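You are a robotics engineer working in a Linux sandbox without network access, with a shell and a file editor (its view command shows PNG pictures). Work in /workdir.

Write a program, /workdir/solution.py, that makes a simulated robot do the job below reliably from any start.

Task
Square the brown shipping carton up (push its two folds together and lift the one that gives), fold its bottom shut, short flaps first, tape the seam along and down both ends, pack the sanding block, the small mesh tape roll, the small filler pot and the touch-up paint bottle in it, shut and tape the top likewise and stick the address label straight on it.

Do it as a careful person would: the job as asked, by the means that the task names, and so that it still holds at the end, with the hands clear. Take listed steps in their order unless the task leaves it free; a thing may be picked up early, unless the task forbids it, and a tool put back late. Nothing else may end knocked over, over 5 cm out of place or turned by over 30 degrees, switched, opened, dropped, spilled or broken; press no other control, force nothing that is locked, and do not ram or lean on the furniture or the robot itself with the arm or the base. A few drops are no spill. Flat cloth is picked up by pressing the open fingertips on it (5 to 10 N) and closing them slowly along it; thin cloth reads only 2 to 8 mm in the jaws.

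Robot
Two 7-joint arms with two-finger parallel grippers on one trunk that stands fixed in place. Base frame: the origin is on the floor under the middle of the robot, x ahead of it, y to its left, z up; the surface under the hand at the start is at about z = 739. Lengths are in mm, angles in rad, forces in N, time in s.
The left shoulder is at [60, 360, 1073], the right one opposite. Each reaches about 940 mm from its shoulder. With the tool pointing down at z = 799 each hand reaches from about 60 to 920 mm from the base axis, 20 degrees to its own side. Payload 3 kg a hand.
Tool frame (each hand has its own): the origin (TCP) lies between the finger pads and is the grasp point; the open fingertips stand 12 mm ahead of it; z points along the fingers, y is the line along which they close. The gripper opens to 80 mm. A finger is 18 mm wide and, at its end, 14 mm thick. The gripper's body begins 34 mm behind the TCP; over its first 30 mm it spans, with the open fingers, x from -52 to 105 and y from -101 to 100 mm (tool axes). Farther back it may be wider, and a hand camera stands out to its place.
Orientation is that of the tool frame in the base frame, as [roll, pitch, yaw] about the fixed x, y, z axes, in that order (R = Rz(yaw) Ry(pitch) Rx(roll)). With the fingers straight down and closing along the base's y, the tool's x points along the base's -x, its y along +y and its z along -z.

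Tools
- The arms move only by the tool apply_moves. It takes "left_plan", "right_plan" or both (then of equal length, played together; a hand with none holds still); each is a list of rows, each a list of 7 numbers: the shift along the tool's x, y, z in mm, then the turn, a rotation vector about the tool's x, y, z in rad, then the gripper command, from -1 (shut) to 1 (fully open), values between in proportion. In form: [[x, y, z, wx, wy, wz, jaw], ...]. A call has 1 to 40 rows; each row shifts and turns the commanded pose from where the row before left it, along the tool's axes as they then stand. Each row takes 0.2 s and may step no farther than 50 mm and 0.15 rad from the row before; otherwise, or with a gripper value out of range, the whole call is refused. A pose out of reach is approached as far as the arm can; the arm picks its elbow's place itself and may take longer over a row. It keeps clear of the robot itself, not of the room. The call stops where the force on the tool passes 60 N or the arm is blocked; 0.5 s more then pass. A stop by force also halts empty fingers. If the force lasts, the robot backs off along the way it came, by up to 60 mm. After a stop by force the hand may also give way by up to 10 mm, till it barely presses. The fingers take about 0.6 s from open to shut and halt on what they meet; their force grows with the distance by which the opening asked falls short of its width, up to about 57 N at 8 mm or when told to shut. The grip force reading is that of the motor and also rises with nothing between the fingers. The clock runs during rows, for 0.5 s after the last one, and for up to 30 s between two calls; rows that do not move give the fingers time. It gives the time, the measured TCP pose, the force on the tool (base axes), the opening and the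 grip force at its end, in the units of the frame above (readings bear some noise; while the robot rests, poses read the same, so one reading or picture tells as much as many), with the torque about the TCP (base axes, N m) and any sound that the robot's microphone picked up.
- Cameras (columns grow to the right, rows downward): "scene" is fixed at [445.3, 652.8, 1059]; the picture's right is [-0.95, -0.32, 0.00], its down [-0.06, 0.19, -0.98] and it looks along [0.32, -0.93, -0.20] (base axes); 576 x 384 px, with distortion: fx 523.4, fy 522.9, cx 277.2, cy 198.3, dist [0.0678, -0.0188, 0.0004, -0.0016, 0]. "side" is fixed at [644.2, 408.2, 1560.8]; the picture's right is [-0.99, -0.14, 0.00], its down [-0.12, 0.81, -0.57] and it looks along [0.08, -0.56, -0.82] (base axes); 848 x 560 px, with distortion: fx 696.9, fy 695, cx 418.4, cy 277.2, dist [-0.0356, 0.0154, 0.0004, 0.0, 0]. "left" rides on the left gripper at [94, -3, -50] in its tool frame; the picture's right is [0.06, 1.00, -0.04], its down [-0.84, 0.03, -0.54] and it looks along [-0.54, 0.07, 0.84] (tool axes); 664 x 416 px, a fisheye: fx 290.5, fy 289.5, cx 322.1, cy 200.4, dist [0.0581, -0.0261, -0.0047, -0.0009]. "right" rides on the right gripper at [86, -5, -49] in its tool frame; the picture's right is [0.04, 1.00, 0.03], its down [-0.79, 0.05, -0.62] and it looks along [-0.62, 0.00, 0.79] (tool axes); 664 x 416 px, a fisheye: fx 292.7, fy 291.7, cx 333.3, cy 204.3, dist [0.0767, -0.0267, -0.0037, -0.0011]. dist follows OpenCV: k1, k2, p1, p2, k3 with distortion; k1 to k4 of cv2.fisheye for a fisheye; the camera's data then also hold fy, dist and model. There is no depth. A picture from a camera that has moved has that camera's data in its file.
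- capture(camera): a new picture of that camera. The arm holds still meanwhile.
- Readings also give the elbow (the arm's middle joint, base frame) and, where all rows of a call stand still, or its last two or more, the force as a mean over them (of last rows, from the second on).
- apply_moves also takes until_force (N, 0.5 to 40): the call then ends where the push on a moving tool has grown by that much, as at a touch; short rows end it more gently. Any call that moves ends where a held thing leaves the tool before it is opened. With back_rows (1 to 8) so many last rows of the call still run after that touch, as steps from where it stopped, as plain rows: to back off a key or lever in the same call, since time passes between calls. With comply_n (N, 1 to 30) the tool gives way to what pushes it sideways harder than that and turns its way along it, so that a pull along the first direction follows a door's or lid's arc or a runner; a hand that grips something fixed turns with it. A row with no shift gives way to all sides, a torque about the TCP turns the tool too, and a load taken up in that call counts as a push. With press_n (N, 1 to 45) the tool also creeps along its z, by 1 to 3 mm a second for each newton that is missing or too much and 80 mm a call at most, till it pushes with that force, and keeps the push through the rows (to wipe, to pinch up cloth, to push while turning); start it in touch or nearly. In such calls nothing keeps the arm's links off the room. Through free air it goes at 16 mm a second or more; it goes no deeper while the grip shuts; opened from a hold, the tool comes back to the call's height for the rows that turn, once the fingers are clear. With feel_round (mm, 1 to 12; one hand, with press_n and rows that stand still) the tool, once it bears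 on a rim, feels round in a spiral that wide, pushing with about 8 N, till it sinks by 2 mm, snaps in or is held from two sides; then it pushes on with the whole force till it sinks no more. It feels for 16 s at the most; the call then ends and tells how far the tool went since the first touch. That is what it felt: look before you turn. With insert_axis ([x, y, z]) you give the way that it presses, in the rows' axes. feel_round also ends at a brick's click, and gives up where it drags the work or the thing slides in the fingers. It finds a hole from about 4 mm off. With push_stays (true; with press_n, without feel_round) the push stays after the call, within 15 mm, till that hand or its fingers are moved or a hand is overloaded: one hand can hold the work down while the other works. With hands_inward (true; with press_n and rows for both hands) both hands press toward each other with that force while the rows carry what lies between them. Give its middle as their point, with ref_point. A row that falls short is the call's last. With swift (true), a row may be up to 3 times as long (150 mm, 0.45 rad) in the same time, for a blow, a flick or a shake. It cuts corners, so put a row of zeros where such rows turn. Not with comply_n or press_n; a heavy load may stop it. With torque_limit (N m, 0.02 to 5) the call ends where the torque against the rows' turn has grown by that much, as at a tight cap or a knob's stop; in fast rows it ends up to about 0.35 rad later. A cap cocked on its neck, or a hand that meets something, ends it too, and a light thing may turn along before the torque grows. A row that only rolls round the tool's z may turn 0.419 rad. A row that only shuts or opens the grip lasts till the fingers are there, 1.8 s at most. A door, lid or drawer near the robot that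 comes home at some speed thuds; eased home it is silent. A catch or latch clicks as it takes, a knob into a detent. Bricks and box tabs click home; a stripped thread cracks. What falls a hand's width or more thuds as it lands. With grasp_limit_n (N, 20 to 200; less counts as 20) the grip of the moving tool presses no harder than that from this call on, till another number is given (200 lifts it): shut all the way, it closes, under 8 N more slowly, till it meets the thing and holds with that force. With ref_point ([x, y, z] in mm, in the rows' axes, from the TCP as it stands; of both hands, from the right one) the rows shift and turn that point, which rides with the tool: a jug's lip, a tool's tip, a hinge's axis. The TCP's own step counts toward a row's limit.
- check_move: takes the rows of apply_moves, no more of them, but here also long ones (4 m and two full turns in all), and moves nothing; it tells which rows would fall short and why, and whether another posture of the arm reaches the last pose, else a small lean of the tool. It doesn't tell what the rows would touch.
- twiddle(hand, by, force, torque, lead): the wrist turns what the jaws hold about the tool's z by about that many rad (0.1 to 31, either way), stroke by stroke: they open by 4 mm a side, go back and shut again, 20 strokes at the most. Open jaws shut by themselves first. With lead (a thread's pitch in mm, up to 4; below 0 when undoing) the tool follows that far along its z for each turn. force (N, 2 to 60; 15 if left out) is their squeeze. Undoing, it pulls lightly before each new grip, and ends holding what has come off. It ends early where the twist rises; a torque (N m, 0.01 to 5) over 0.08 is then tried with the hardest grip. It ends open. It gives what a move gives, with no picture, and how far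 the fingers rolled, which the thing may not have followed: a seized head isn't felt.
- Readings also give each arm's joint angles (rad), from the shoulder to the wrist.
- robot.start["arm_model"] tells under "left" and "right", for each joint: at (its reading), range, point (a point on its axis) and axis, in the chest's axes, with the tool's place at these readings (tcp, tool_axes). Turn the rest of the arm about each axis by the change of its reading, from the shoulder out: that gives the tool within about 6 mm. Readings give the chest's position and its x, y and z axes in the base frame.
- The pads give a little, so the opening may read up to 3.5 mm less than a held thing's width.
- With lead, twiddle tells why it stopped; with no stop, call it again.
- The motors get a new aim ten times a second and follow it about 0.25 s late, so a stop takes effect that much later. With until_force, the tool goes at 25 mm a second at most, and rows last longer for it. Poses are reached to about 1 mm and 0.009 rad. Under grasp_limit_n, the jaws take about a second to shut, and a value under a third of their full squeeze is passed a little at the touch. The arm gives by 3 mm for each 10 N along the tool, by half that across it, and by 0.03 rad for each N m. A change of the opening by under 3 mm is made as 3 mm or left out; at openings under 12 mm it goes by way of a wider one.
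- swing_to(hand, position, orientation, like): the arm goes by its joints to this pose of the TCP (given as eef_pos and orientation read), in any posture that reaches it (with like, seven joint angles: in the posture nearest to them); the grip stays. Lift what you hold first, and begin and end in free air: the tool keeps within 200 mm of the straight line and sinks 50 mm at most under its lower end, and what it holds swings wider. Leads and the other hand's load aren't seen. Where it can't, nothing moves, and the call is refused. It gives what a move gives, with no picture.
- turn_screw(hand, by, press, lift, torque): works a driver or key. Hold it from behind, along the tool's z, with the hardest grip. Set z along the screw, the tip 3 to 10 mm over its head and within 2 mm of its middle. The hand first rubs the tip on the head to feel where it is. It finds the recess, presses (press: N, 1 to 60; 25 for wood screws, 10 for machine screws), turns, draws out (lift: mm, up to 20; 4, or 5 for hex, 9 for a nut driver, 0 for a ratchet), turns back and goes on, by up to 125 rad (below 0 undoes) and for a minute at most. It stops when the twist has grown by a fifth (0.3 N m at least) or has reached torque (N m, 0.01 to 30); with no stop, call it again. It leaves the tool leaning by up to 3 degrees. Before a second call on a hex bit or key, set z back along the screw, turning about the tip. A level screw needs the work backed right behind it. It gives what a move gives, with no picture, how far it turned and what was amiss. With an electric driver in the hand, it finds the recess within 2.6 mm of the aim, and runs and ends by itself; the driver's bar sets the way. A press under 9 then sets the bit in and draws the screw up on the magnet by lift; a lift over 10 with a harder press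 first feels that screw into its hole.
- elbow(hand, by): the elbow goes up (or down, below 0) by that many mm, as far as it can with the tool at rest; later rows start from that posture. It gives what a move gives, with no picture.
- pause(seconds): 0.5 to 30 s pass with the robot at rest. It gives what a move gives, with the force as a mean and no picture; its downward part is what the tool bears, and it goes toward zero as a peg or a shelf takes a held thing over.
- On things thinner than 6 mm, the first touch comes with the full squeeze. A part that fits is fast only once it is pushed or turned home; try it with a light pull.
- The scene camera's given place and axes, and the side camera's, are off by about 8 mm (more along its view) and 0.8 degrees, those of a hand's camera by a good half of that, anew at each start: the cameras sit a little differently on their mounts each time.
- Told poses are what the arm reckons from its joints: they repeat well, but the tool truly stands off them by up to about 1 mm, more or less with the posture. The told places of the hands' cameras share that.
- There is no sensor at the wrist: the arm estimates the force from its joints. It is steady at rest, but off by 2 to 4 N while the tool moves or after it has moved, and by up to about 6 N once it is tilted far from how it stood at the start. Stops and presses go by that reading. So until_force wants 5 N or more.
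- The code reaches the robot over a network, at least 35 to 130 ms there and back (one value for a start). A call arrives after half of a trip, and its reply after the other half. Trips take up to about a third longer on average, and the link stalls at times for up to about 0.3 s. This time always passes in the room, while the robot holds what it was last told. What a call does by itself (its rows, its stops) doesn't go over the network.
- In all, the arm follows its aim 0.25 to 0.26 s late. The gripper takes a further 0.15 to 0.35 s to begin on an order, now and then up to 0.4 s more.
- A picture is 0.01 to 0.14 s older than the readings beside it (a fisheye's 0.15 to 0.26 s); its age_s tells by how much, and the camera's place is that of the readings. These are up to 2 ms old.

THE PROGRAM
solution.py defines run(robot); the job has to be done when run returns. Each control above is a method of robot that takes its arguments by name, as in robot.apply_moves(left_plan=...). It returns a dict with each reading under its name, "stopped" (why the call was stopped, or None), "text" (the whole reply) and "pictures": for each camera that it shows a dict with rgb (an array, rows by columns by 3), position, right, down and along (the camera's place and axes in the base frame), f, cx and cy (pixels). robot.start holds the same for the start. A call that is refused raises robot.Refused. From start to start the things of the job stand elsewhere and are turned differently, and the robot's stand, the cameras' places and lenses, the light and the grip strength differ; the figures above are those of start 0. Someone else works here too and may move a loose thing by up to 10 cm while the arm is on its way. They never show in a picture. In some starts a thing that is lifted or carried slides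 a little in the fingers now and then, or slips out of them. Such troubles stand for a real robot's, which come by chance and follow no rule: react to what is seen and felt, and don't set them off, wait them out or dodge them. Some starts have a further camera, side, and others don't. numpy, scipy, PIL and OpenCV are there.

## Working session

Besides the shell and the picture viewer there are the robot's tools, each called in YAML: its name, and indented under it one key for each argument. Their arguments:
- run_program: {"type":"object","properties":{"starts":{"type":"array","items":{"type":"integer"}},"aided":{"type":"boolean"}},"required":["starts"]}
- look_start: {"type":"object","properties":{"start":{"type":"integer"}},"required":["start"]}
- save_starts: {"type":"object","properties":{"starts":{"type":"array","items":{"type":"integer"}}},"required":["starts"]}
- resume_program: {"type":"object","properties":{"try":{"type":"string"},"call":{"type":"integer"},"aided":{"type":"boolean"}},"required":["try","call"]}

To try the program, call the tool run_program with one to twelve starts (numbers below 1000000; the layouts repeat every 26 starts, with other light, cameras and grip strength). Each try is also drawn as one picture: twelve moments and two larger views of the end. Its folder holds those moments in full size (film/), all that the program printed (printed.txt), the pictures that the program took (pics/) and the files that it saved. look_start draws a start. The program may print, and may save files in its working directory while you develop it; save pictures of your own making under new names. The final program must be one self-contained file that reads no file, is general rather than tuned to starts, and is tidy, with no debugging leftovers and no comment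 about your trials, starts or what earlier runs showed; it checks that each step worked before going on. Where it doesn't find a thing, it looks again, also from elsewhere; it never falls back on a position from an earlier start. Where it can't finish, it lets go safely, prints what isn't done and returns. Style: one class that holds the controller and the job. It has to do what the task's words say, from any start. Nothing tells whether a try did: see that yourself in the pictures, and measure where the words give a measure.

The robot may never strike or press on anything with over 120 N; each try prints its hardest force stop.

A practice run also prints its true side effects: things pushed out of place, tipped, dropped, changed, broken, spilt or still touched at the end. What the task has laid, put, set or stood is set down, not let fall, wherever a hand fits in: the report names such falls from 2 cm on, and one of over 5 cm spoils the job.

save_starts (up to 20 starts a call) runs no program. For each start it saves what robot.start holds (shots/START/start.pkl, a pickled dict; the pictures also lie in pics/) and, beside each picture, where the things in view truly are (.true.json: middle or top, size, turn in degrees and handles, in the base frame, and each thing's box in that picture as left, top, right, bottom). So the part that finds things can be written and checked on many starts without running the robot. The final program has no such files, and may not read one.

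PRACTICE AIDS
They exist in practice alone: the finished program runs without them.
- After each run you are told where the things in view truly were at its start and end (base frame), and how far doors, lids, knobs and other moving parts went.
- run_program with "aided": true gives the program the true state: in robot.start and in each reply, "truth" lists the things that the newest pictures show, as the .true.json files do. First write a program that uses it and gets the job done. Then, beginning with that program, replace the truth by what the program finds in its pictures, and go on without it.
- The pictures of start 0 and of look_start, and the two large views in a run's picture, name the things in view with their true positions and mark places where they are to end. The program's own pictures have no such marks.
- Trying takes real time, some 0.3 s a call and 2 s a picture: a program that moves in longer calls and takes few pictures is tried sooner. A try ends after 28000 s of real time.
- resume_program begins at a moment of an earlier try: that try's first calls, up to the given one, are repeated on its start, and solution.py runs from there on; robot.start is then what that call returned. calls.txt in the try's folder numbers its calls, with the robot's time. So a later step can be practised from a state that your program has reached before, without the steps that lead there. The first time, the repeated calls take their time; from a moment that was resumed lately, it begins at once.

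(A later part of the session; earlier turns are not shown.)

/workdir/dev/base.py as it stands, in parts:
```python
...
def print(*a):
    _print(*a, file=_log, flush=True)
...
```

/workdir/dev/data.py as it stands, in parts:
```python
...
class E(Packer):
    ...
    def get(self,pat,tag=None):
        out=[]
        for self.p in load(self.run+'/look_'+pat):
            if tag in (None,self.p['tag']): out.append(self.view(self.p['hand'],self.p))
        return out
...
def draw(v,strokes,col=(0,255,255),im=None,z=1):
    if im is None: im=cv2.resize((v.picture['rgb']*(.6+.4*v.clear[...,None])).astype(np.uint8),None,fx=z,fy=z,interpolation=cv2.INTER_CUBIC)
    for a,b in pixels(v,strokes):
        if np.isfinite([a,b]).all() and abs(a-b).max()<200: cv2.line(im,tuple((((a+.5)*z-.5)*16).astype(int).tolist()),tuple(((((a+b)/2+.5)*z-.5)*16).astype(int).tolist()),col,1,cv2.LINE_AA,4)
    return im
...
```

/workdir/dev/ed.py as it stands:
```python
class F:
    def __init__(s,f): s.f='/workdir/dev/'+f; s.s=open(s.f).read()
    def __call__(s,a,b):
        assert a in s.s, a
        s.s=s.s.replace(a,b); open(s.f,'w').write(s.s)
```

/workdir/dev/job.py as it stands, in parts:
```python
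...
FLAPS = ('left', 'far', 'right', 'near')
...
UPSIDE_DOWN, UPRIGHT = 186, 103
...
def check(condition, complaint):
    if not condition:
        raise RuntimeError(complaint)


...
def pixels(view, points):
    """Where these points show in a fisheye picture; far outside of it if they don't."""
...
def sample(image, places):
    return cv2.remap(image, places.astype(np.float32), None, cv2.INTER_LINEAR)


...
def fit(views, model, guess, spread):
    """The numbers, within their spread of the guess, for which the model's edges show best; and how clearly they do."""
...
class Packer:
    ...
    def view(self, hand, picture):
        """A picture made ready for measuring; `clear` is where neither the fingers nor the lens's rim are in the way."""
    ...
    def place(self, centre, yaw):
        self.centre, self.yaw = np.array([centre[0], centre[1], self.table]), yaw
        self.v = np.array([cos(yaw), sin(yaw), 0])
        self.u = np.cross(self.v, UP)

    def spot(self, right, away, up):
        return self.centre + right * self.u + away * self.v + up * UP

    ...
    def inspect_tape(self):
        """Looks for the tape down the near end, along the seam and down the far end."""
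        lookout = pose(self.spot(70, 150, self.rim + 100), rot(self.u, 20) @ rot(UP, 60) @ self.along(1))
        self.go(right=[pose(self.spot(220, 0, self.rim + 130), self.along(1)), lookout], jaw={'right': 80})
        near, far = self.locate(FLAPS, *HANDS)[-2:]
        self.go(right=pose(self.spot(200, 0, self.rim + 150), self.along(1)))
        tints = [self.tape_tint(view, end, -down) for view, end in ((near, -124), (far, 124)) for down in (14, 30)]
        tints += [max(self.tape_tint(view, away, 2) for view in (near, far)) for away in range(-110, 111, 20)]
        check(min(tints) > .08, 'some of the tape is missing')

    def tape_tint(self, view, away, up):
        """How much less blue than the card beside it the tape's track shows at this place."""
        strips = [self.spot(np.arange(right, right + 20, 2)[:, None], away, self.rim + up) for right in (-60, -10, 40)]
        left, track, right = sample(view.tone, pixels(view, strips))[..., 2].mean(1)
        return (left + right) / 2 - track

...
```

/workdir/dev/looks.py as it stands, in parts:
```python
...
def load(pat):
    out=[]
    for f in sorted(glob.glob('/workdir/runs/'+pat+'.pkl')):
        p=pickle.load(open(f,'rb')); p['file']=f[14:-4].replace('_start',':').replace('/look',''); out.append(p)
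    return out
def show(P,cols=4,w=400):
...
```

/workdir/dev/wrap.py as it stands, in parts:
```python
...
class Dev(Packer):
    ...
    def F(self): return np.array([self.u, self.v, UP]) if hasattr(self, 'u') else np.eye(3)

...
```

```bash
cd /workdir; ls runs/095_start279; tail -50 runs/095_start279/log.txt | cut -c1-260; cat dev/wrap.py | head -120
```

```text
after_brace.pkl
after_fold.pkl
after_pack.pkl
after_seal.pkl
after_square.pkl
after_stand.pkl
after_steer.pkl
after_take_folds.pkl
after_turn_over.pkl
calls.txt
film
film.png
log.txt
look_005_take_folds_left.pkl
look_005_take_folds_right.pkl
look_010_take_folds_left.pkl
look_010_take_folds_right.pkl
look_015_take_folds_left.pkl
look_015_take_folds_right.pkl
look_020_take_folds_left.pkl
look_020_take_folds_right.pkl
look_025_take_folds_left.pkl
look_025_take_folds_right.pkl
look_098_fold_left.pkl
look_098_fold_right.pkl
look_104_fold_left.pkl
look_118_fold_left.pkl
look_140_seal_right.pkl
look_144_seal_right.pkl
look_154_seal_right.pkl
look_160_seal_left.pkl
look_174_seal_right.pkl
look_176_seal_right.pkl
look_213_seal_left.pkl
look_213_seal_right.pkl
look_223_turn_over_left.pkl
look_223_turn_over_right.pkl
look_252_pack_left.pkl
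look_252_pack_right.pkl
look_256_pack_left.pkl
look_260_pack_left.pkl
look_266_pack_left.pkl
look_276_pack_right.pkl
look_293_pack_left.pkl
look_293_pack_right.pkl
look_297_pack_left.pkl
look_301_pack_left.pkl
look_307_pack_left.pkl
look_317_pack_right.pkl
look_334_pack_left.pkl
look_334_pack_right.pkl
look_338_pack_left.pkl
look_342_pack_left.pkl
look_348_pack_left.pkl
look_358_pack_right.pkl
look_375_pack_left.pkl
look_375_pack_right.pkl
look_379_pack_left.pkl
look_383_pack_left.pkl
look_389_pack_left.pkl
look_399_pack_right.pkl
look_416_fold2_left.pkl
look_416_fold2_right.pkl
look_428_fold2_left.pkl
pics
printed.txt
solution.py
340 pick:1008 L 0,2,-1 R 1,3,0 | c=1,-1,52 y-1 th88   
  see good pot [-0.2  0.4]  q-0.01/0.56 s0.38/0.23
  see good block [-0.2  0.4]  q0.14/0.28 s0.38/0.22
344 pick:1015 L 0,0,-1 R 2,1,0 | c=1,-1,52 y-1 th88   
346 pick:1016 L 0,1,0 R 2,1,-1 | c=1,-1,52 y-1 th88   
  see confirm pot [-0.4  0.7 -0. ] q0.98 
350 pick:1022 L 0,1,0 R 2,1,0 | c=1,-1,52 y-1 th88   
352 pick:1023 L 0,1,0 R 2,1,0 | c=1,-1,52 y-1 th88   
354 pick:1028 L 0,1,0 R 2,1,0 | c=1,-1,52 y-1 th88  gripl 53/18  
356 pick:1030 L 0,-1,-2 R 0,1,0 | c=1,-1,52 y-1 th88 pot -419,-96,100 t0  gripl 53/18  
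  see carton pick ('right',) c=1,0,52 y-1 th88 q0.86
360 pick:1035 L 0,1,-2 R 1,1,1 | c=1,0,52 y-1 th88 pot -87,-2,262 t6  gripl 53/19  
362 stow:1054 L 0,0,-2 R 1,1,-1 | c=1,0,52 y-1 th88 pot -33,-4,51 t0   
364 stow:1055 L -1,0,-1 R 1,1,0 | c=1,0,52 y-1 th88 pot -34,-3,28 t0  10 (left hand): the force on the tool changed by as much as  
366 stow:1056 L -1,0,-1 R 1,1,0 | c=1,0,52 y-1 th88   
368 stow:1057 L 0,1,-1 R 0,1,-1 | c=1,0,52 y-1 th88   
370 stow:1058 L 0,1,-1 R -1,0,1 | c=1,0,52 y-1 th88   
372 ready:609 L 0,0,-1 R 2,0,0 | c=1,0,52 y-1 th88   
  see carton stow ('left', 'right') c=1,-1,52 y-1 th88 q0.68
377 pick:1008 L -1,-1,-1 R 2,1,0 | c=1,-1,52 y-1 th88   
381 pick:1008 L 0,0,-2 R 2,1,0 | c=1,-1,52 y-1 th88   
  see good block [-0.1  0.4]  q0.14/0.28 s0.38/0.21
385 pick:1015 L -1,1,-1 R 2,-1,1 | c=1,-1,52 y-1 th88   
387 pick:1016 L 0,0,-1 R 2,0,0 | c=1,-1,52 y-1 th88   
  see confirm block [-0.2  0.5  0.2] q1.04 
391 pick:1022 L -1,0,0 R 2,1,0 | c=1,-1,52 y-1 th88   
393 pick:1023 L -1,0,-1 R 2,1,0 | c=1,-1,52 y-1 th88   
395 pick:1028 L 1,0,2 R 2,1,0 | c=1,-1,52 y-1 th88  gripl 48/16  
397 pick:1030 L 0,1,-2 R 1,2,-1 | c=1,-1,52 y-1 th88 block -540,27,88 t0  gripl 48/16  
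  see carton pick ('right',) c=2,-1,52 y-1 th88 q0.83
401 pick:1035 L -1,0,-2 R 1,0,-1 | c=2,-1,52 y-1 th88 block -88,-1,273 t6  gripl 48/17  
403 stow:1054 L -1,0,0 R 0,3,0 | c=2,-1,52 y-1 th88 block -33,-4,87 t0   
405 stow:1055 L -1,1,-1 R 0,2,0 | c=2,-1,52 y-1 th88 bottle 36,23,35 t7 block -33,-3,70 t10  9 (left hand): the force on the tool changed by as much as w 
407 stow:1056 L -1,0,-1 R 0,2,0 | c=2,-1,52 y-1 th88   
409 stow:1057 L -1,2,-2 R 2,2,-1 | c=2,-1,52 y-1 th88   
411 stow:1058 L 0,1,-1 R 2,2,0 | c=2,-1,52 y-1 th88   
== fold2 t=547
413 ready:609 L 0,1,0 R 1,1,-1 | c=2,-1,52 y-1 th88   
  see carton fold_short ('left', 'right') c=1,-1,52 y-1 th88 q0.68
418 fold_short:802 L 0,-1,-1 R 0,1,1 | c=1,-1,52 y-1 th88   
420 fold_short:803 L -1,-5,-2 R 1,6,2 | c=1,-1,52 y-1 th88 t:41,40,1,1   
422 fold_short:804 L -1,-1,3 R 1,5,3 | c=1,0,52 y-1 th88 t:89,40,0,1   
424 fold_short:805 L 0,1,1 R 2,1,5 | c=1,0,52 y-1 th88 t:91,91,0,0   
426 fold_short:806 L -1,1,-3 R 1,2,3 | c=1,0,52 y-1 th88   
  ODD carton fold_short ('left',) c=-35,28,52 y-21 th88 q0.58
430 fold_long:816 L -1,-1,0 R 1,3,3 | c=-35,29,52 y-22 th88 t:91,91,5,0   
432 fold_long:817 L -14,2,32 R 15,3,-11 | c=-27,30,52 y-23 th88 t:98,98,81,0 pot -60,38,28 t0 bottle 14,39,35 t7 roll -21,-44,33 t0 block -60,39,70 t9  MISS left -4,6,17 0.03 q [-0.   1.   0.8  1.8 -0.1  0.2 -0.9]
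      left joints allow a turn about the tool's z of: [3.316, -0.349]  
434 STOP fold_long:818 L -1,-1,2 R 5,1,-1 | c=-13,24,52 y-26 th88 t:89,87,66,0 pot -47,35,28 t0 bottle 27,31,35 t7 roll -12,-50,33 t0 block -47,35,70 t9  3 (left hand): the force on the tool passed its limit at 87  
TROUBLE stopped in row 3 (left hand): the force on the tool passed its limit at 87 N (the readings are from after the stop) (hand on the other arm); the commanded pose is now the measured one

# ======== dev wrapper
import pickle, base64, sys, traceback
_log = open('log.txt', 'w')
np.set_printoptions(precision=1, suppress=True, linewidth=200)
def log(*a):
    print(*a, file=_log, flush=True)
def ints(x): return ','.join('%d' % round(float(a)) for a in x)

KNOWN = ('C', 'carton leaflet', 'label feeder', 'sanding', 'small', 'touch-up', 'address label', 'red tape gun')
class Dev(Packer):
    def __init__(self, robot):
        super().__init__(robot)
        self.n, self.T, self.said = 0, {}, ''
        if STATE: self.__dict__.update(pickle.loads(base64.b64decode(STATE)))
        self.take(robot.start)
        if STATE and 'gun_home' not in self.__dict__: self.gun_home = self.gun

    def take(self, r):
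        for t in r.get('truth') or []:
            t['n'] = self.n
            self.T[t['name'].replace('brown shipping carton', 'C')] = t

    def call(self, name, **a):
        r = super().call(name, **a)
        self.n += 1
        if name == 'check_move':
            if 'every row' not in r['text']: log('  ODD short', ' '.join('%s:%d' % (f.name, f.lineno) for f in traceback.extract_stack()[-6:-4]), r['text'][:130].replace('hand would fall short', '').replace('\n', ' '))
            return r
        self.take(r)
        if name == 'swing_to': self.line('swing', r['stopped'])
        for s in r['text'].split('\n'):
            if s.strip() and not s.startswith(('left', 'right', 'chest', 'time_s', 'scene', 'side', 'stops so far', 'picture', 'taken', 'stopped in', 'hardest')): self.said += ' [' + s[:130] + ']'
        return r

    def F(self): return np.array([self.u, self.v, UP]) if hasattr(self, 'u') else np.eye(3)

    def true(self):
        s = []; T = {k: t for k, t in self.T.items() if t['n'] == self.n}
        if not hasattr(self, 'u'): return ''
        for a, b in (('C', 'C back wall'), ('C left wall', 'C right wall')):
            if a in T and b in T:
                s.append('c=' + ints(self.F() @ ((np.array(T[a]['centre']) + T[b]['centre']) / 2 - self.centre))); break
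        else:
            if 'C' in T: s.append('w=' + ints(self.F() @ (np.array(T['C']['centre']) - self.centre)))
        if 'C' in T: s.append('y%d' % ((T['C']['yaw'] - self.yaw + 45) % 90 - 45) + (' tilt%d' % T['C']['tilt']) * (T['C']['tilt'] != 90))
        for k in ('C left wall', 'C right wall', 'C back wall'):
            if k in T: s.append('th%d' % round(180 - T[k]['now'] if 'back' in k else T[k]['now'])); break
        for e in ('bottom', 'top'):
            now = np.array([self.T[k]['now'] if k in self.T else 0 for k in ('C %s %s flap' % (w, e) for w in ('left', 'right', 'front', 'back'))])
            if abs(now - self.__dict__.setdefault('was', {}).get(e, 0)).max() > 2.5: s.append(e[0] + ':' + ints(now)); self.was[e] = now
        if 'red tape gun' in T and self.roller is not None:
            H = self.at('right'); s.append('gun ' + ints(H[:3, :3].T @ (T['red tape gun']['centre'] - H[:3, 3])))
            s.append('roller ' + ints(self.F() @ (H[:3, 3] + H[:3, :3] @ self.roller - self.centre)))
        for k in ('small filler pot', 'touch-up paint bottle', 'small mesh tape roll', 'sanding block', 'address label', 'touch-up goods board'):
            if k in T:
                now = (ints(self.F() @ (np.array(T[k]['centre']) - self.centre)), T[k]['tilt']); was = self.__dict__.setdefault('was', {}).get(k)
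                if was is not None and np.linalg.norm(np.subtract(was, T[k]['centre'])) > 1.5: s.append('%s %s t%d' % (k.split()[-1], *now) + ' y%d' % (T[k]['yaw'] - self.yaw + 90) * ('label' in k))
                self.was[k] = T[k]['centre']
        return ' '.join(s) if T else ''

    def line(self, tag, stopped, extra=''):
        F = self.F()
        extra += ''.join(' grip%s %d/%d' % (h[0], self.gap(h), self.now[h + '_finger_force']) for h in HANDS if self.now[h + '_finger_force'] > 8 and self.gap(h) > 2 and tag[:4] in ('pick', 'fetc', 'stee'))
        log(self.n, tag, 'L', ints(F @ self.force('left')), 'R', ints(F @ self.force('right')), '|', self.true(), extra, (stopped or '')[15:75], self.said); self.said = ''

    def go(self, left=None, right=None, **k):
        try:
            s = super().go(left, right, **k)
        except RuntimeError:
            self.line('STOP %s:%d' % (sys._getframe(1).f_code.co_name, sys._getframe(1).f_lineno), self.now['stopped']); raise
        extra = ''
        for h, p in zip(HANDS, (left, right)):
            if p is not None:
                p = p[-1] if isinstance(p, list) else p
                far, ang = apart(self.at(h), p)
                if (far > 12 or ang > .07) and 'until_force' not in k: extra += ' MISS %s %s %.2f q %s' % (h, ints(self.F() @ (self.at(h) - p)[:3, 3]), ang, np.array(self.now[h + '_joint angles']))
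        if extra: extra += '\n      ' + ' '.join(x for x in self.now['text'].split('\n') if not x.startswith(('left_', 'right_', 'chest', 'time_s')))[:330]
        f = sys._getframe(1)
        while f.f_code.co_name in ('both', '<lambda>', 'move'): f = f.f_back
        self.line('%s:%d' % (f.f_code.co_name, f.f_lineno), self.now['stopped'], extra)
        return s

    def look(self, *hands):
        V = super().look(*hands)
        f = sys._getframe(1)
        while f.f_code.co_name in ('locate', 'labelled'): f = f.f_back
        for h, v in zip(hands, V):
            pickle.dump(dict(v.picture, hand=h, tag=f.f_code.co_name, step=self.step, tool=self.at(h), gap=self.gap(h), T=self.T, n=self.n, state={k: self.__dict__.get(k) for k in ('centre', 'yaw', 'table', 'site', 'rim', 'mount')}), open('look_%03d_%s_%s.pkl' % (self.n, self.step, h), 'wb'))
        return V

    def truly(self, name):
        k = {'flat carton': 'C', 'tape gun': 'red tape gun', 'label': 'address label', 'tray': 'touch-up goods board', 'block': 'sanding block', 'roll': 'small mesh tape roll', 'pot': 'small filler pot', 'bottle': 'touch-up paint bottle'}.get(name)
        if k not in self.T: return None
        t = self.T[k]
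        return np.r_[(t['centre'] + rot(UP, t['yaw']) @ {'flat carton': [85, 0, 0], 'tape gun': [37, 9, 0]}.get(name, [0, 0, 0]))[:2], t['yaw'] + 90 * (name in ('flat carton', 'label'))]

    def told(self, how, name, job):
        n = None
        try:
            n = job(); return n
        finally:
            t = self.truly(name); d = FITS[-1][0].copy() if t is None else FITS[-1][0][:3] - t; d[2] = (d[2] + 90) % 180 - 90
            d[2] *= name not in ('roll', 'pot', 'bottle')
            odd = n is None or t is not None and (np.hypot(*d[:2]) > (12 if name == 'tray' else 4.5) or abs(d[2]) > 2)
            log('  ODD' if odd else '  see', how, name, d, 'q%.2f' % FITS[-1][1], 's%.2f' % SWEEPS[-1][1] if how == 'find' else '')

    def find_good(self, name, views):
        g = super().find_good(name, views); d = g.place[:2] - self.truly(name)[:2]
        log('  ODD' if np.hypot(*d) > 5 or g.model.args[1] else '  see', 'good', name, d, 'lying' * g.model.args[1], 'q%.2f/%.2f s%.2f/%.2f' % (FITS[-2][1], FITS[-1][1], SWEEPS[-2][1], SWEEPS[-1][1]))
        return g

    def find(self, name, *a): return self.told('find', name, lambda: Packer.find(self, name, *a))
    def confirm(self, name, *a): return self.told('confirm', name, lambda: Packer.confirm(self, name, *a))

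    def locate(self, *a):
        try:
            return super().locate(*a)
        finally:
            t = self.true(); m = re.match(r'c=(-?\d+),(-?\d+)', t)
```

```bash
cd /workdir && cat dev/data.py; cat dev/looks.py; ls dev
```

```text
import sys, os; sys.path.insert(0,'/workdir/dev')
from looks import *
from job import *
np.set_printoptions(precision=1,suppress=True,linewidth=200)
class E(Packer):
    def __init__(self, run):
        self.run=run; f='/workdir/runs/%s/mount.npy'%run
        st=pickle.load(open(sorted(glob.glob('/workdir/runs/%s/look_*'%run))[-1],'rb'))['state']
        self.mount=st.get('mount') or dict(zip(HANDS,np.load(f))); self.table=st['table']; self.goods=dict.fromkeys(SIZES)
    def at(self,h): return self.p['tool']
    def gap(self,h): return self.p['gap']
    def get(self,pat,tag=None):
        out=[]
        for self.p in load(self.run+'/look_'+pat):
            if tag in (None,self.p['tag']): out.append(self.view(self.p['hand'],self.p))
        return out
RUNS=['060_start27','060_start29','060_start31','060_start33','060_start34','060_start37','058_start38']
def draw(v,strokes,col=(0,255,255),im=None,z=1):
    if im is None: im=cv2.resize((v.picture['rgb']*(.6+.4*v.clear[...,None])).astype(np.uint8),None,fx=z,fy=z,interpolation=cv2.INTER_CUBIC)
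    for a,b in pixels(v,strokes):
        if np.isfinite([a,b]).all() and abs(a-b).max()<200: cv2.line(im,tuple((((a+.5)*z-.5)*16).astype(int).tolist()),tuple(((((a+b)/2+.5)*z-.5)*16).astype(int).tolist()),col,1,cv2.LINE_AA,4)
    return im
def wrap(a,m=360): return (a+m/2)%m-m/2
import pickle, glob, sys, numpy as np, cv2
sys.path.insert(0,'/workdir/dev')
import cam
def load(pat):
    out=[]
    for f in sorted(glob.glob('/workdir/runs/'+pat+'.pkl')):
        p=pickle.load(open(f,'rb')); p['file']=f[14:-4].replace('_start',':').replace('/look',''); out.append(p)
    return out
def show(P,cols=4,w=400):
    ims=[]
    for p in P:
        im=p['rgb'] if isinstance(p,dict) else p
        if im.ndim==2: im=np.dstack([im]*3)
        im=cv2.resize(np.ascontiguousarray(im),None,fx=w/im.shape[1],fy=w/im.shape[1],interpolation=cv2.INTER_AREA)
        if isinstance(p,dict): cv2.putText(im,p['file'][4:],(2,12),0,.4,(0,255,255))
        ims.append(im)
    cam.save('/tmp/m.png',cam.tile(ims,cols))
if __name__=='__main__':
    show(sum((load(a) for a in sys.argv[3:]),[]),int(sys.argv[1]),int(sys.argv[2]))
base.py
body.py
c1.py
c10.py
c11.py
c2.py
c3.py
c4.py
c5.py
c6.py
c7.py
c8.py
c9.py
cam.py
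data.py
dry.py
e1.py
e2.py
e3.py
e4.py
e5.py
e6.py
e7.py
e8.py
e9.py
ed.py
extra.py
extra_drops.py
eye_old.py
h6.py
job.py
job_073.py
job_076.py
job_085.py
job_094.py
job_aided.py
k1.py
k2.py
kin.py
looks.py
plain.py
tapes.py
verify.py
wrap.py
wrap_aided.py
z1.py
z2.py
z3.py
z4.py
```

```bash
cd /workdir && grep -h "carton" runs/095_start*/log.txt | grep -E "see carton|ODD carton" | awk '{print $3, $4, $5, $NF}' | sed 's/c=.* q/q/' | awk '{k=$1" "$2" "($3 ~ /^q/ ? "" : $3); q=substr($NF,2); if(!(k in m)||q<m[k])m[k]=q; s[k]+=q; n[k]++} END{for(k in m) print k, "min", m[k], "mean", s[k]/n[k], n[k]}'; grep -H "ODD" runs/095_start*/log.txt | grep -v short | cut -c1-200
```

```text
shut ('left',) w=-88,-2,53 min 0.88 mean 0.88 1
shut ('right',)  min 0.70 mean 0.965769 26
fold_short ('left', 'right') min 0.48 mean 0.690833 24
shut ('left',) w=-88,-3,52 min 0.66 mean 0.735 2
shut ('left',) w=-87,-4,52 min 0.71 mean 0.745 2
stow ('left', 'right') min 0.46 mean 0.6575 52
pick ('right',) w=-86,-2,53 min 0.89 mean 0.915 2
shut ('left',) w=-89,-3,52 min 0.77 mean 0.77 1
shut ('left',) w=-88,-4,52 min 0.69 mean 0.805 2
turn_over ('left', 'right') min 0.65 mean 0.853333 12
fold_short ('left',)  min 0.54 mean 0.786111 36
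labelled ('left', 'right') min 0.63 mean 0.873636 22
shut ('left',)  min 0.74 mean 0.885882 17
drag ('right',)  min 0.98 mean 1 2
lay_label ('left',)  min 0.70 mean 0.87 11
shove ('left', 'right') min 0.68 mean 0.84 8
inspect_tape ('left', 'right') min 0.65 mean 0.766154 26
shut ('left',) w=-87,-3,51 min 0.93 mean 0.93 1
pick ('right',)  min 0.51 mean 0.793191 47
runs/095_start263/log.txt:  ODD carton pick ('right',) c=5,1,52 y0 th88 q0.92
runs/095_start267/log.txt:  ODD leg -124 0.03 0.07 0.16
runs/095_start267/log.txt:  ODD leg -124 0.06 0.07 0.17
runs/095_start267/log.txt:  ODD leg -124 0.07 0.08 0.18
runs/095_start267/log.txt:  ODD leg -124 0.08 0.08 0.16
runs/095_start267/log.txt:  ODD leg -124 0.12 0.12 0.15
runs/095_start280/log.txt:  ODD confirm block [-32.2 -89.6  -1. ] q0.29 
runs/095_start280/log.txt:  ODD leg -124 0.14 0.16 0.23
runs/095_start281/log.txt:  ODD find tray [-21.    1.9  -0.2] q0.60 s0.34
runs/095_start282/log.txt:  ODD confirm bottle [-45.3 -21.9  -0. ] q0.06 
```

```bash
cd /workdir && grep -H "ODD carton" runs/0[7-9]*/log.txt | cut -c1-140; cat > dev/c12.py <<'EOF'
from data import *
e=E('095_start279')
ims=[]
for v in e.get('428*')+e.get('416*left'):
    st=v.picture['state']; e.rim=st['rim']; e.table=st['table']; e.place(st['centre'],st['yaw'])
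    bent=['far','near'] if '428' in v.picture['file'] else []
    model=partial(e.carton_edges,bent)
    g=[*e.centre[:2],e.yaw,2]
    print('guess',g)
    for sp in ([36,36,12,1.5],[8,8,3,1]):
        n,c=fit([v],model,g,sp); print(sp,n,c)
    im=draw(v,model(n,v.eye),z=1.5)
    ims.append(im)
show(ims,1,996)
EOF
cd dev && python3 c12.py
```

```text
runs/072_start54/log.txt:  ODD carton label ('left', 'right') c=7,-65,52 y-20 th88 q0.13
runs/072_start54/log.txt:  ODD carton label ('left', 'right') c=7,-65,52 y-20 th88 q0.13
runs/072_start54/log.txt:  ODD carton label ('left', 'right') c=7,-65,52 y-20 th88 q0.15
runs/080_start14/log.txt:  ODD carton shut ('right',) c=4,-3,136 y-1 th89 gun  q0.53
runs/081_start43/log.txt:  ODD carton labelled ('left', 'right') c=4,3,52 y0 th88 q0.54
runs/081_start43/log.txt:  ODD carton labelled ('left', 'right') c=4,3,52 y0 th88 q0.53
runs/083_start79/log.txt:  ODD carton pick ('right',) c=4,-4,52 y0 th88 q0.66
runs/090_start20807/log.txt:  ODD carton inspect_tape ('left', 'right') c=-9,0,64 y0 tilt81 th88 q0.22
runs/090_start20807/log.txt:  ODD carton shut ('left',) w=-95,-3,52 y0 tilt81 th q0.27
runs/090_start20807/log.txt:  ODD carton shut ('left',) w=-98,47,52 y-21 tilt81  q0.40
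runs/093_start119/log.txt:  ODD carton pick ('right',) c=5,-2,52 y0 th89 q0.82
runs/093_start128/log.txt:  ODD carton take_label ('left', 'right') c=173,5,52 y0 th88 q0.40
runs/093_start128/log.txt:  ODD carton labelled ('left', 'right') c=172,5,51 y0 th88 q0.35
runs/093_start128/log.txt:  ODD carton labelled ('left', 'right') c=172,5,51 y0 th88 q0.35
runs/093_start128/log.txt:  ODD carton labelled ('left', 'right') c=172,5,51 y0 th88 q0.36
runs/093_start128/log.txt:  ODD carton labelled ('left', 'right') c=172,5,51 y0 th88 q0.35
runs/093_start128/log.txt:  ODD carton labelled ('left', 'right') c=172,5,51 y0 th88 q0.35
runs/095_start263/log.txt:  ODD carton pick ('right',) c=5,1,52 y0 th88 q0.92
runs/095_start279/log.txt:  ODD carton fold_short ('left',) c=-35,28,52 y-21 th88 q0.58
guess [np.float64(646.5559755786936), np.float64(-119.5075363039389), np.float64(-10.976131560280919), 2]
[36, 36, 12, 1.5] [ 641.2 -126.2  -14.4    1.2] 0.43119853631424343
[8, 8, 3, 1] [ 645.8 -120.   -12.2    2.4] 0.5073386116768919
guess [np.float64(646.9336953833382), np.float64(-118.59462440455107), np.float64(-10.876960234716535), 2]
[36, 36, 12, 1.5] [ 649.1 -124.2  -11.1    1.8] 0.5038069142919201
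[8, 8, 3, 1] [ 648.9 -123.9  -10.8    1.4] 0.5184707442787103
```

View /tmp/m.png

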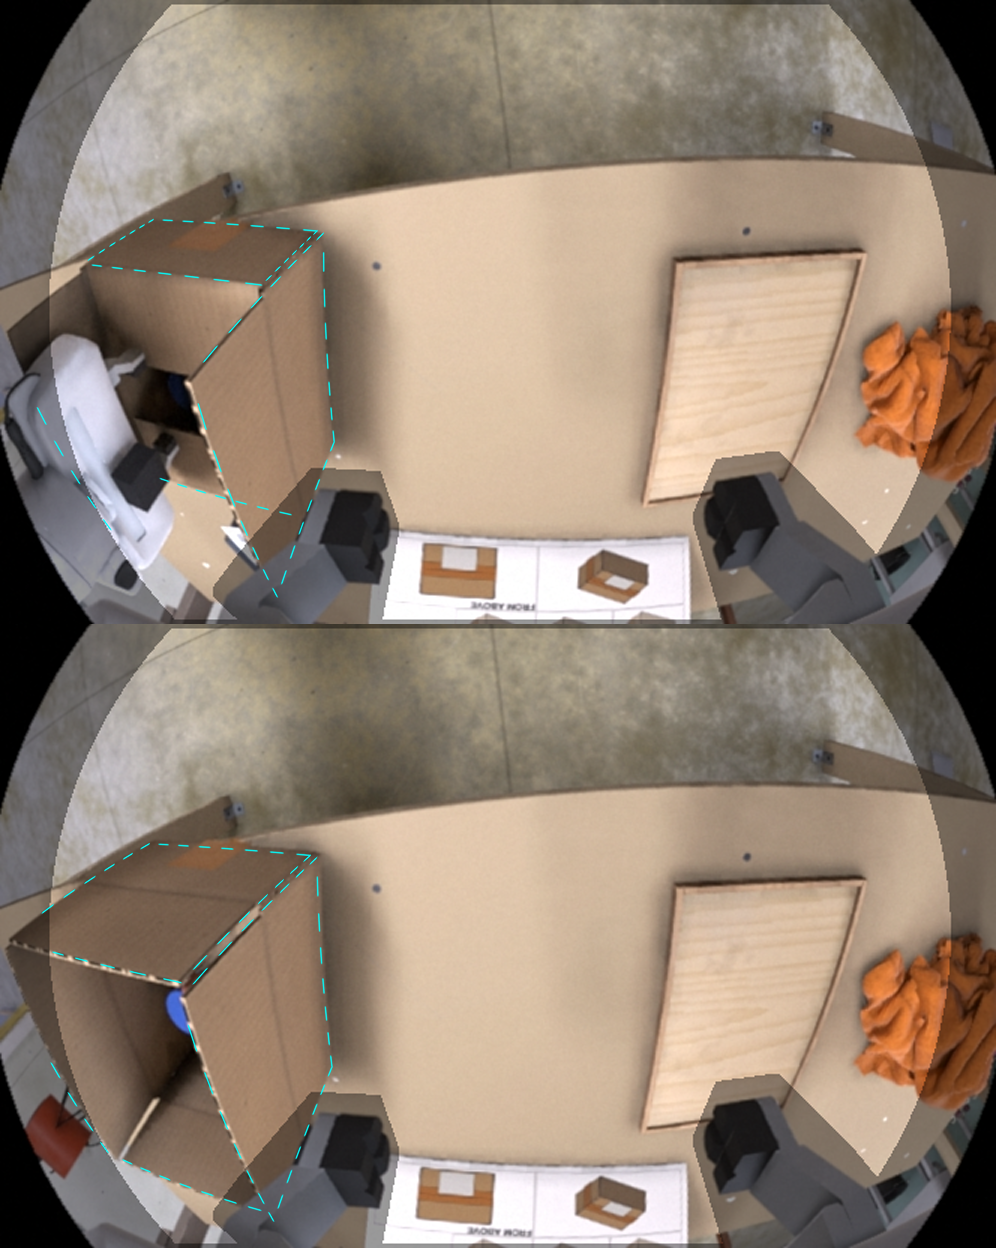

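```bash
cd /workdir; nproc; cat > dev/c13.py <<'EOF'
import os; os.environ['OMP_NUM_THREADS']='1'; os.environ['OPENBLAS_NUM_THREADS']='1'
from data import *
import job
from multiprocessing import Pool
cv2.setNumThreads(0)
def groups(run):
    e=E(run); G={}
    for v in e.get('*'):
        p=v.picture
        if p['tag'] in ('fold_short','shut','turn_over','inspect_tape','shove','lay_label','stow','drag','label') or (p['tag']=='pick' and p['hand']=='right'):
            G.setdefault(p['n'],[]).append(v)
    k=0; out=[]
    for n,V in sorted(G.items()):
        p=V[0].picture
        if p['tag']=='label' and len(V)==1: continue
        if p['tag']=='fold_short':
            bent=[['far'],['far'],['far','near'],[],['far','near']][k]; k+=1
        else: bent=[] if p['tag'] in ('stow','pick','drag') else FLAPS
        T={a:t for a,t in p['T'].items() if t['n']>=n-1}; st=p['state']
        for a,b in (('C','C back wall'),('C left wall','C right wall')):
            if a in T and b in T and 'C' in T:
                c=(np.array(T[a]['centre'])+T[b]['centre'])/2
                out.append((n,V,bent,[c[0],c[1],st['yaw']+(T['C']['yaw']-st['yaw']+45)%90-45])); break
    return e,out
def count(views,model,n):
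    c=0
    for v in views:
        s=pixels(v,model(n,v.eye)); u=np.isfinite(s).all((1,2))&(np.linalg.norm(s[:,0]-s[:,1],axis=1)>2.5); u&=sample(v.clear,np.nan_to_num(s)).all(1); c+=u.sum()
    return c
def do(run):
    e,G=groups(run); R=[]
    for n,V,bent,true in G:
        st=V[0].picture['state']; e.rim=st['rim']; e.table=st['table']; e.place(st['centre'],st['yaw'])
        model=partial(e.carton_edges,bent); rows=[]
        for turn,right,away in itertools.product((0,-20,20),(0,-55,55),(0,-55,55)):
            g=[*e.spot(right,away,0)[:2],e.yaw+turn,-3 if e.rim==UPSIDE_DOWN else 2]
            a,qa=fit(V,model,g,[36,36,12,1.5]); b,qb=fit(V,model,a,[8,8,3,1])
            rows.append([np.hypot(*(b[:2]-true[:2])),b[2]-true[2],qa,qb,count(V,model,b),np.hypot(*(a[:2]-true[:2]))])
        R.append((run,n,V[0].picture['step']+' '+V[0].picture['tag']+' '+''.join(v.hand[0] for v in V)+str(len(bent)),np.array(rows)))
    return R
if __name__=='__main__':
    runs=[os.path.basename(r) for p in sys.argv[2:] for r in sorted(glob.glob('/workdir/runs/'+p))]
    with Pool() as P: R=sum(P.map(do,runs,1),[])
    pickle.dump(R,open(sys.argv[1],'wb'))
EOF
cd dev && time timeout 560 python3 c13.py /tmp/m95.pkl '095*'
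```

```text
2
real	9m20.018s
user	0m0.451s
sys	0m0.080s
```

```bash
cd /workdir/dev && pkill -f c13.py; sleep 1; cat > /tmp/t.py <<'EOF'
import sys; sys.path.insert(0,'/workdir/dev')
from c13 import *
import time
t=time.time(); e,G=groups('095_start279'); print(time.time()-t,len(G))
n,V,bent,true=G[-1]
st=V[0].picture['state']; e.rim=st['rim']; e.table=st['table']; e.place(st['centre'],st['yaw'])
t=time.time(); print(fit(V,partial(e.carton_edges,bent),[*true,2],[36,36,12,1.5]),true,time.time()-t)
EOF
python3 /tmp/t.py; free -g | head -2
```

```text
1.152245044708252 17
(array([ 641. , -127. ,  -14.8,    1.5]), np.float64(0.4417390280713614)) [np.float64(646.0), np.float64(-120.5), np.float64(-12.0)] 0.09880971908569336
               total        used        free      shared  buff/cache   available
Mem:               3           0           3           0           0           3
```

```bash
cd /workdir/dev && python3 - <<'EOF'
s=open('c13.py').read()
s=s.replace("""            a,qa=fit(V,model,g,[36,36,12,1.5]); b,qb=fit(V,model,a,[8,8,3,1])
""","""            a,qa=fit(V,model,g,[36,36,12,1.5]); b,qb=fit(V,model,a,[8,8,3,1]) if not rows or qa>.3 else (a,qa)
""")
s=s.replace("""    for n,V,bent,true in G:
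""","""    seen=set()
    for n,V,bent,true in G:
        key=V[0].picture['step'],V[0].picture['tag'],len(V),len(bent),V[0].hand
        if key in seen: continue
        seen.add(key)
""")
open('c13.py','w').write(s)
EOF
(nohup python3 c13.py /tmp/m95.pkl '095*' '093*' > /tmp/c13.out 2>&1 &) ; grep -n "leg\|Trying\|TROUBLE\|^==" ../runs/095_start267/log.txt | cut -c1-160; sed -n 120,175p wrap.py; cat verify.py
```

```text
1:== take_folds t=0
23:== square t=49
35:== brace t=66
42:== steer t=85
48:== stand t=97
55:== fold t=113
73:== seal t=160
116:  ODD leg -124 0.03 0.07 0.16
117:  leg 124 0.95 0.90 0.86
165:  ODD leg -124 0.06 0.07 0.17
166:  leg 124 0.95 0.94 0.89
214:  ODD leg -124 0.07 0.08 0.18
215:  leg 124 0.94 0.92 0.87
263:  ODD leg -124 0.08 0.08 0.16
264:  leg 124 0.94 0.89 0.88
265:== turn_over t=624
282:== pack t=661
365:== fold2 t=874
379:== seal2 t=909
422:  ODD leg -124 0.12 0.12 0.15
423:  leg 124 0.96 0.89 0.95
424:== label t=1018
            t = self.true(); m = re.match(r'c=(-?\d+),(-?\d+)', t)
            log('  ODD carton' if FITS[-1][1] < .45 or m and np.hypot(int(m[1]), int(m[2])) > 4.5 else '  see carton', sys._getframe(1).f_code.co_name, a[1:], t[:24], 'q%.2f' % FITS[-1][1])

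    def touch(self, hand, T):
        level = super().touch(hand, T)
        log('  see touch %s %.1f' % (hand, level), 'err %.1f' % (self.table + level - self.T['C']['foot_top_z'][0] - .5) if 'C' in self.T else '')
        return level

    def tape_tint(self, view, away, up):
        x = super().tape_tint(view, away, up)
        if up == -30:
            t = [Packer.tape_tint(self, view, away, -d) for d in (14, 30, 48)]
            log('  ODD leg' if min(t) < .2 else '  leg', away, '%.2f %.2f %.2f' % tuple(t))
        return x

    def let_go(self):
        log('LET GO', str(sys.exc_info()[1])[:200])
        self.setbacks = getattr(self, 'setbacks', 0) + 1
        if self.setbacks > 6: raise KeyError('too many setbacks')
        super().let_go()
#EXTRA

FITS, SWEEPS, _fit, _sweep = [], [], fit, sweep
def fit(*a): FITS.append(_fit(*a)); return FITS[-1]
def sweep(*a): SWEEPS.append(_sweep(*a)); return SWEEPS[-1]

def run(robot):
    d = Dev(robot)
    for s in STEPS:
        log('==', s, 't=%d' % d.now['time_s'])
        d.step = s; step = getattr(d, s.rstrip('2'))
        try:
            d.insist(step) if s.rstrip('2') in ('take_folds', 'seal', 'label') else step()
        except RuntimeError as e:
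            log('TROUBLE', e); print('TROUBLE', s, e); break
        except Exception:
            log('\n'.join(x[:160] for x in traceback.format_exc().split('\n') if '^^' not in x and '~~' not in x and 'robot_link' not in x)[-700:]); print('CRASH', s); break
        [g.__dict__.pop('model', None) for g in [*d.goods.values(), *d.packed.values()]]
        pickle.dump({k: v for k, v in d.__dict__.items() if k not in ('robot', 'now')}, open('after_%s.pkl' % s, 'wb'))
"""verify.py RUNGLOB -> /tmp/m.png: per try the tape inspections (bottom, top) and the last picture."""
import sys, glob, os, re
import numpy as np, cv2
rows = []
for d in sorted(glob.glob('/workdir/runs/' + sys.argv[1])):
    pics = sorted(os.path.basename(p) for p in glob.glob(d + '/pics/*.png') if not os.path.basename(p).startswith('000'))
    pics.sort(key=lambda p: int(p.split('_')[0]))
    n = [int(p.split('_')[0]) for p in pics]
    found = []
    for i in range(2, len(pics) - 1):
        if 'left' in pics[i] and 'right' in pics[i + 1] and n[i + 1] == n[i] + 1 and 'right' in pics[i - 1] and 'right' in pics[i - 2] and n[i] - n[i - 1] > 30 and n[i - 1] - n[i - 2] < 5:
            found.append(i)
    print(os.path.basename(d), [pics[i] for i in found])
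    mid = next((i for i in range(len(pics) - 2) if all('left' in p for p in pics[i:i + 3]) and found and i > found[0]), len(pics))
    use = [i for i in found if i < mid][-1:] + [i for i in found if i > mid][-1:]
    tiles = []
    for i in use:
        a = cv2.imread(f'{d}/pics/{pics[i]}')[70:350, 0:230]
        b = cv2.imread(f'{d}/pics/{pics[i + 1]}')[136:416, 200:480]
        tiles += [a, b]
    while len(tiles) < 4:
        tiles += [np.zeros((280, 230, 3), np.uint8), np.zeros((280, 280, 3), np.uint8)]
    tiles.append(cv2.resize(cv2.imread(f'{d}/pics/{pics[-1]}')[0:360, 200:600], (311, 280)))
    row = np.hstack(tiles).copy()
    cv2.putText(row, os.path.basename(d), (4, 14), 0, .5, (0, 255, 255), 1)
    rows.append(row)
cv2.imwrite('/tmp/m.png', np.vstack(rows))
```

```bash
cd /workdir/dev && cat > c14.py <<'EOF'
from data import *
ims=[]
for run in ('095_start267','095_start280','095_start263'):
    e=E(run)
    V=[v for v in e.get('*left','inspect_tape')]
    for v in (V[0],V[-1]):
        st=v.picture['state']; e.rim=st['rim']; e.table=st['table']; e.place(st['centre'],st['yaw'])
        P=e.spot(np.arange(-100,100,.8)[None,:,None],-124,e.rim+np.arange(20,-100,-.8)[:,None,None])
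        a=sample(v.picture['rgb'],pixels(v,P))
        t=sample(v.tone,pixels(v,P))
        b=[np.dstack([np.clip((t[...,k]-np.median(t[...,k]))*300+128,0,255).astype(np.uint8)]*3) for k in (0,1,2)]
        ims.append(np.hstack([a,*b]))
show(ims,1,1000)
EOF
python3 c14.py
```

```text
(no output)
```

View /tmp/m.png

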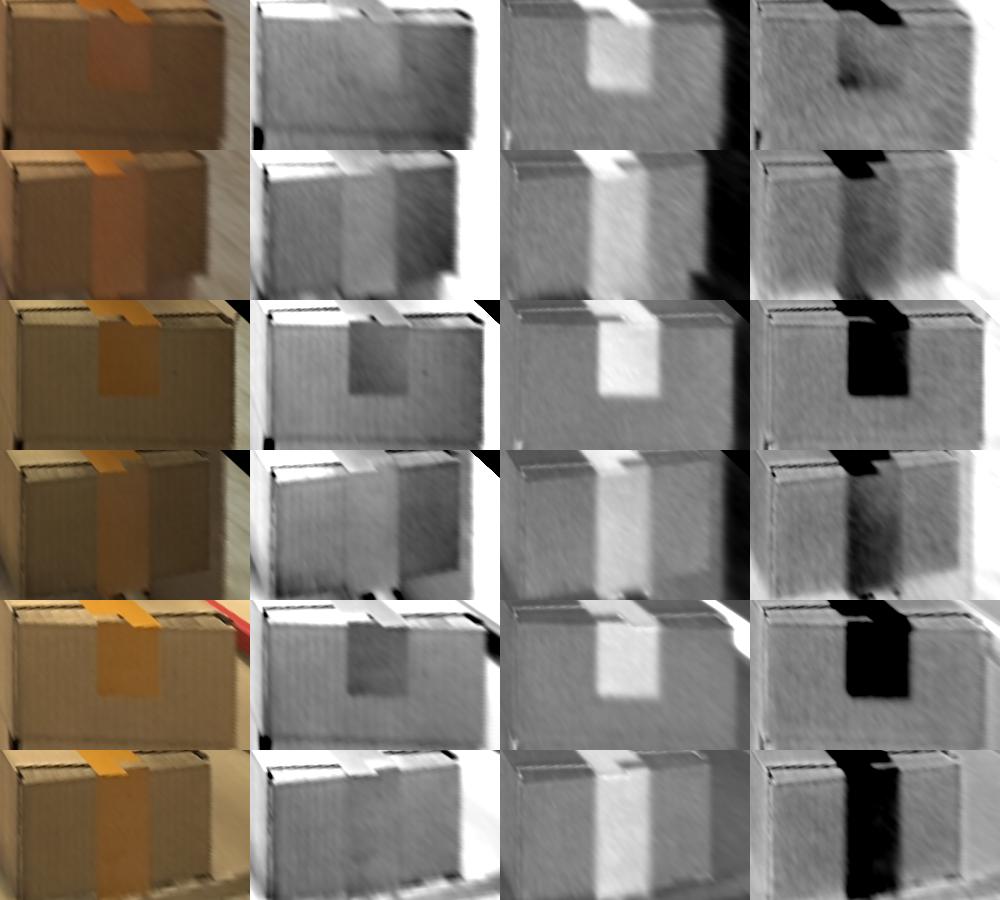

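```bash
cd /workdir/dev && cat > c15.py <<'EOF'
from data import *
def tint(e,view,away,up):
    strips=[e.spot(np.arange(r,r+20,2)[:,None],away,e.rim+up) for r in (-60,-10,40)]
    l,t,r=sample(view.tone,pixels(view,strips)).mean(1)
    return t-(l+r)/2
rows={k:[] for k in ('near','far','seam','bare near','bare far','bare seam')}
W=np.array([[0,0,-1],[0,1,0],[0,1,-1]]).T
for r in sorted(glob.glob('/workdir/runs/0[89]*')):
    run=os.path.basename(r)
    if not glob.glob(r+'/look_*seal*'): continue
    e=E(run); V=e.get('*seal*','inspect_tape')
    for near,far in zip(V[::2],V[1::2]):
        st=near.picture['state']; e.rim=st['rim']; e.table=st['table']; e.place(st['centre'],st['yaw'])
        n,q=fit([near,far],partial(e.carton_edges,FLAPS),[*e.centre[:2],e.yaw,-3 if e.rim>150 else 2],[20,20,6,1.5]); e.place(n,n[2])
        rows['near'].append((run,np.min([tint(e,near,-124,-d)@W for d in (14,30)],0)))
        rows['far'].append((run,np.min([tint(e,far,124,-d)@W for d in (14,30)],0)))
        rows['seam'].append((run,np.min([np.max([tint(e,v,a,2)@W for v in (near,far)],0) for a in range(-110,111,20)],0)))
        if e.rim>150:
            rows['bare near'].append((run,tint(e,near,-124,-80)@W)); rows['bare far'].append((run,tint(e,far,124,-80)@W))
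np.set_printoptions(precision=2)
for k,R in rows.items():
    if not R: continue
    A=np.array([a for _,a in R]); o=np.argsort(A[:,2]*(-1 if 'bare' in k else 1))
    print(k,len(R),'median',np.median(A,0)); [print('   ',R[i][0],A[i]) for i in o[:6]]
EOF
python3 c15.py
```

```text
near 86 median [0.41 0.28 0.69]
    081_start63 [0.11 0.03 0.14]
    095_start267 [0.03 0.23 0.25]
    095_start267 [0.06 0.23 0.29]
    095_start267 [0.07 0.23 0.3 ]
    095_start267 [0.08 0.23 0.31]
    083_start79 [0.14 0.2  0.34]
far 86 median [0.9  0.38 1.3 ]
    090_start20807 [-0.19 -0.09 -0.28]
    081_start63 [-0.21 -0.05 -0.26]
    087_start24 [0.49 0.33 0.82]
    088_start24 [0.51 0.31 0.82]
    093_start111 [0.63 0.35 0.97]
    093_start111 [0.63 0.34 0.98]
seam 86 median [0.76 0.4  1.17]
    081_start63 [0.15 0.12 0.27]
    093_start111 [0.53 0.4  0.89]
    083_start78 [0.49 0.41 0.91]
    083_start79 [0.52 0.37 0.91]
    093_start111 [0.53 0.4  0.92]
    093_start119 [0.52 0.39 0.94]
bare near 47 median [-0. -0. -0.]
    093_start121 [0.02 0.01 0.03]
    093_start111 [0.01 0.02 0.03]
    095_start285 [0.01 0.01 0.02]
    095_start267 [0.01 0.01 0.02]
    081_start43 [ 0.02 -0.    0.02]
    087_start20807 [0.01 0.01 0.01]
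bare far 47 median [ 0. -0.  0.]
    093_start121 [0.04 0.01 0.05]
    083_start81 [0.02 0.01 0.03]
    095_start273 [0.02 0.   0.02]
    095_start268 [0.02 0.   0.02]
    095_start279 [0.01 0.   0.02]
    093_start104 [ 0.02 -0.    0.02]
```

```bash
cd /workdir/dev && PYTHONPATH=. python3 - <<'EOF'
from ed import F
rep=F('job.py')
rep("check(min(tints) > .08, 'some","check(min(tints) > .12, 'some")
rep('"""How much less blue than the card beside it','"""How much redder than the card beside it')
rep("""[..., 2].mean(1)
        return (left + right) / 2 - track""","""[..., 1].mean(1)
        return track - (left + right) / 2""")
EOF
sed -i "s/min(t) < .2 else/min(t) < .17 else/" wrap.py
sleep 480; ls -la /tmp/m95.pkl; cat /tmp/c13.out
```

```text
ls: cannot access '/tmp/m95.pkl': No such file or directory
```

```bash
cd /workdir/dev && for i in $(seq 56); do [ -f /tmp/m95.pkl ] && break; sleep 10; done; ls -la /tmp/m95.pkl; ps aux | grep c13 | head -4
```

```text
-rw-r--r-- 1 agent agent 379981 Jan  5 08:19 /tmp/m95.pkl
agent    18553  0.0  0.0   4320  2648 ?        S    08:19   0:00 grep c13
```

```bash
cd /workdir/dev && cat > c16.py <<'EOF'
import pickle,sys,numpy as np
R=pickle.load(open(sys.argv[1],'rb')); K={}
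for run,n,key,A in R:
    ok=(A[:,0]<9)&(abs(A[:,1])<4); bad=(A[:,0]>15)|(abs(A[:,1])>8)
    tot=A[:,3]*(A[:,4]+8)
    K.setdefault(key,[]).append((run,n,A[0,0],A[0,2],A[0,3],A[ok,3].max(initial=0),A[bad,3].max(initial=0),A[ok,2].max(initial=0),A[bad,2].max(initial=0),tot[ok].max(initial=0),tot[bad].max(initial=0),A[0,4]))
print('key | first guess err max, qrefined min | true min, false max | worst ratio false/true: coarse, refined, total | strokes')
for k,L in K.items():
    A=np.array([l[2:] for l in L])
    print('%-28s %2d | %4.1f %.2f | %.2f %.2f | %.2f %.2f %.2f | %d-%d'%(k,len(L),A[:,0].max(),A[:,2].min(),A[:,3].min(),A[:,4].max(),(A[:,6]/A[:,5]).max(),(A[:,4]/A[:,3]).max(),(A[:,8]/A[:,7]).max(),A[:,9].min(),A[:,9].max()))
EOF
python3 c16.py /tmp/m95.pkl 2>/dev/null
```

```text
key | first guess err max, qrefined min | true min, false max | worst ratio false/true: coarse, refined, total | strokes
fold fold_short lr1          18 |  3.0 0.60 | 0.60 0.46 | 0.69 0.63 0.63 | 90-106
fold fold_short l1           18 |  3.3 0.51 | 0.51 0.48 | 0.81 0.84 0.87 | 43-56
fold fold_short l2           18 |  2.8 0.68 | 0.68 0.51 | 0.63 0.67 0.69 | 46-62
seal shut l4                 18 |  2.8 0.72 | 0.72 0.54 | 0.74 0.68 0.69 | 55-66
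seal shut r4                 18 |  3.6 0.70 | 0.70 0.68 | 0.73 0.75 0.66 | 30-43
seal inspect_tape lr4        18 |  3.0 0.66 | 0.66 0.45 | 0.59 0.57 0.55 | 95-111
turn_over turn_over lr4      18 |  3.4 0.65 | 0.65 0.48 | 0.58 0.53 0.53 | 117-133
pack stow lr0                18 |  3.8 0.47 | 0.47 0.35 | 0.54 0.56 0.54 | 82-106
pack pick r0                 18 |  5.3 0.53 | 0.53 0.64 | 0.83 0.85 0.61 | 43-54
fold2 fold_short lr0         18 |  3.8 0.48 | 0.48 0.37 | 0.63 0.60 0.61 | 84-106
fold2 fold_short l2          18 |  7.4 0.44 | 0.44 0.81 | 1.30 1.31 1.36 | 47-61
seal2 shut l4                 4 |  1.8 0.68 | 0.68 0.60 | 0.73 0.72 0.67 | 57-63
seal2 shut r4                17 |  3.5 0.75 | 0.75 0.74 | 0.67 0.69 0.77 | 26-48
seal2 inspect_tape lr4       17 |  2.3 0.65 | 0.65 0.68 | 1.01 0.92 0.83 | 89-110
label label lr4              17 |  2.8 0.63 | 0.63 0.46 | 0.52 0.55 0.54 | 115-134
label shove lr4               8 |  3.8 0.68 | 0.68 0.53 | 0.61 0.62 0.56 | 101-121
label lay_label l4           16 |  2.2 0.70 | 0.70 0.71 | 0.80 0.79 0.75 | 52-70
pack drag r0                  1 |  1.1 0.98 | 0.98 0.58 | 0.64 0.59 0.47 | 43-43
```

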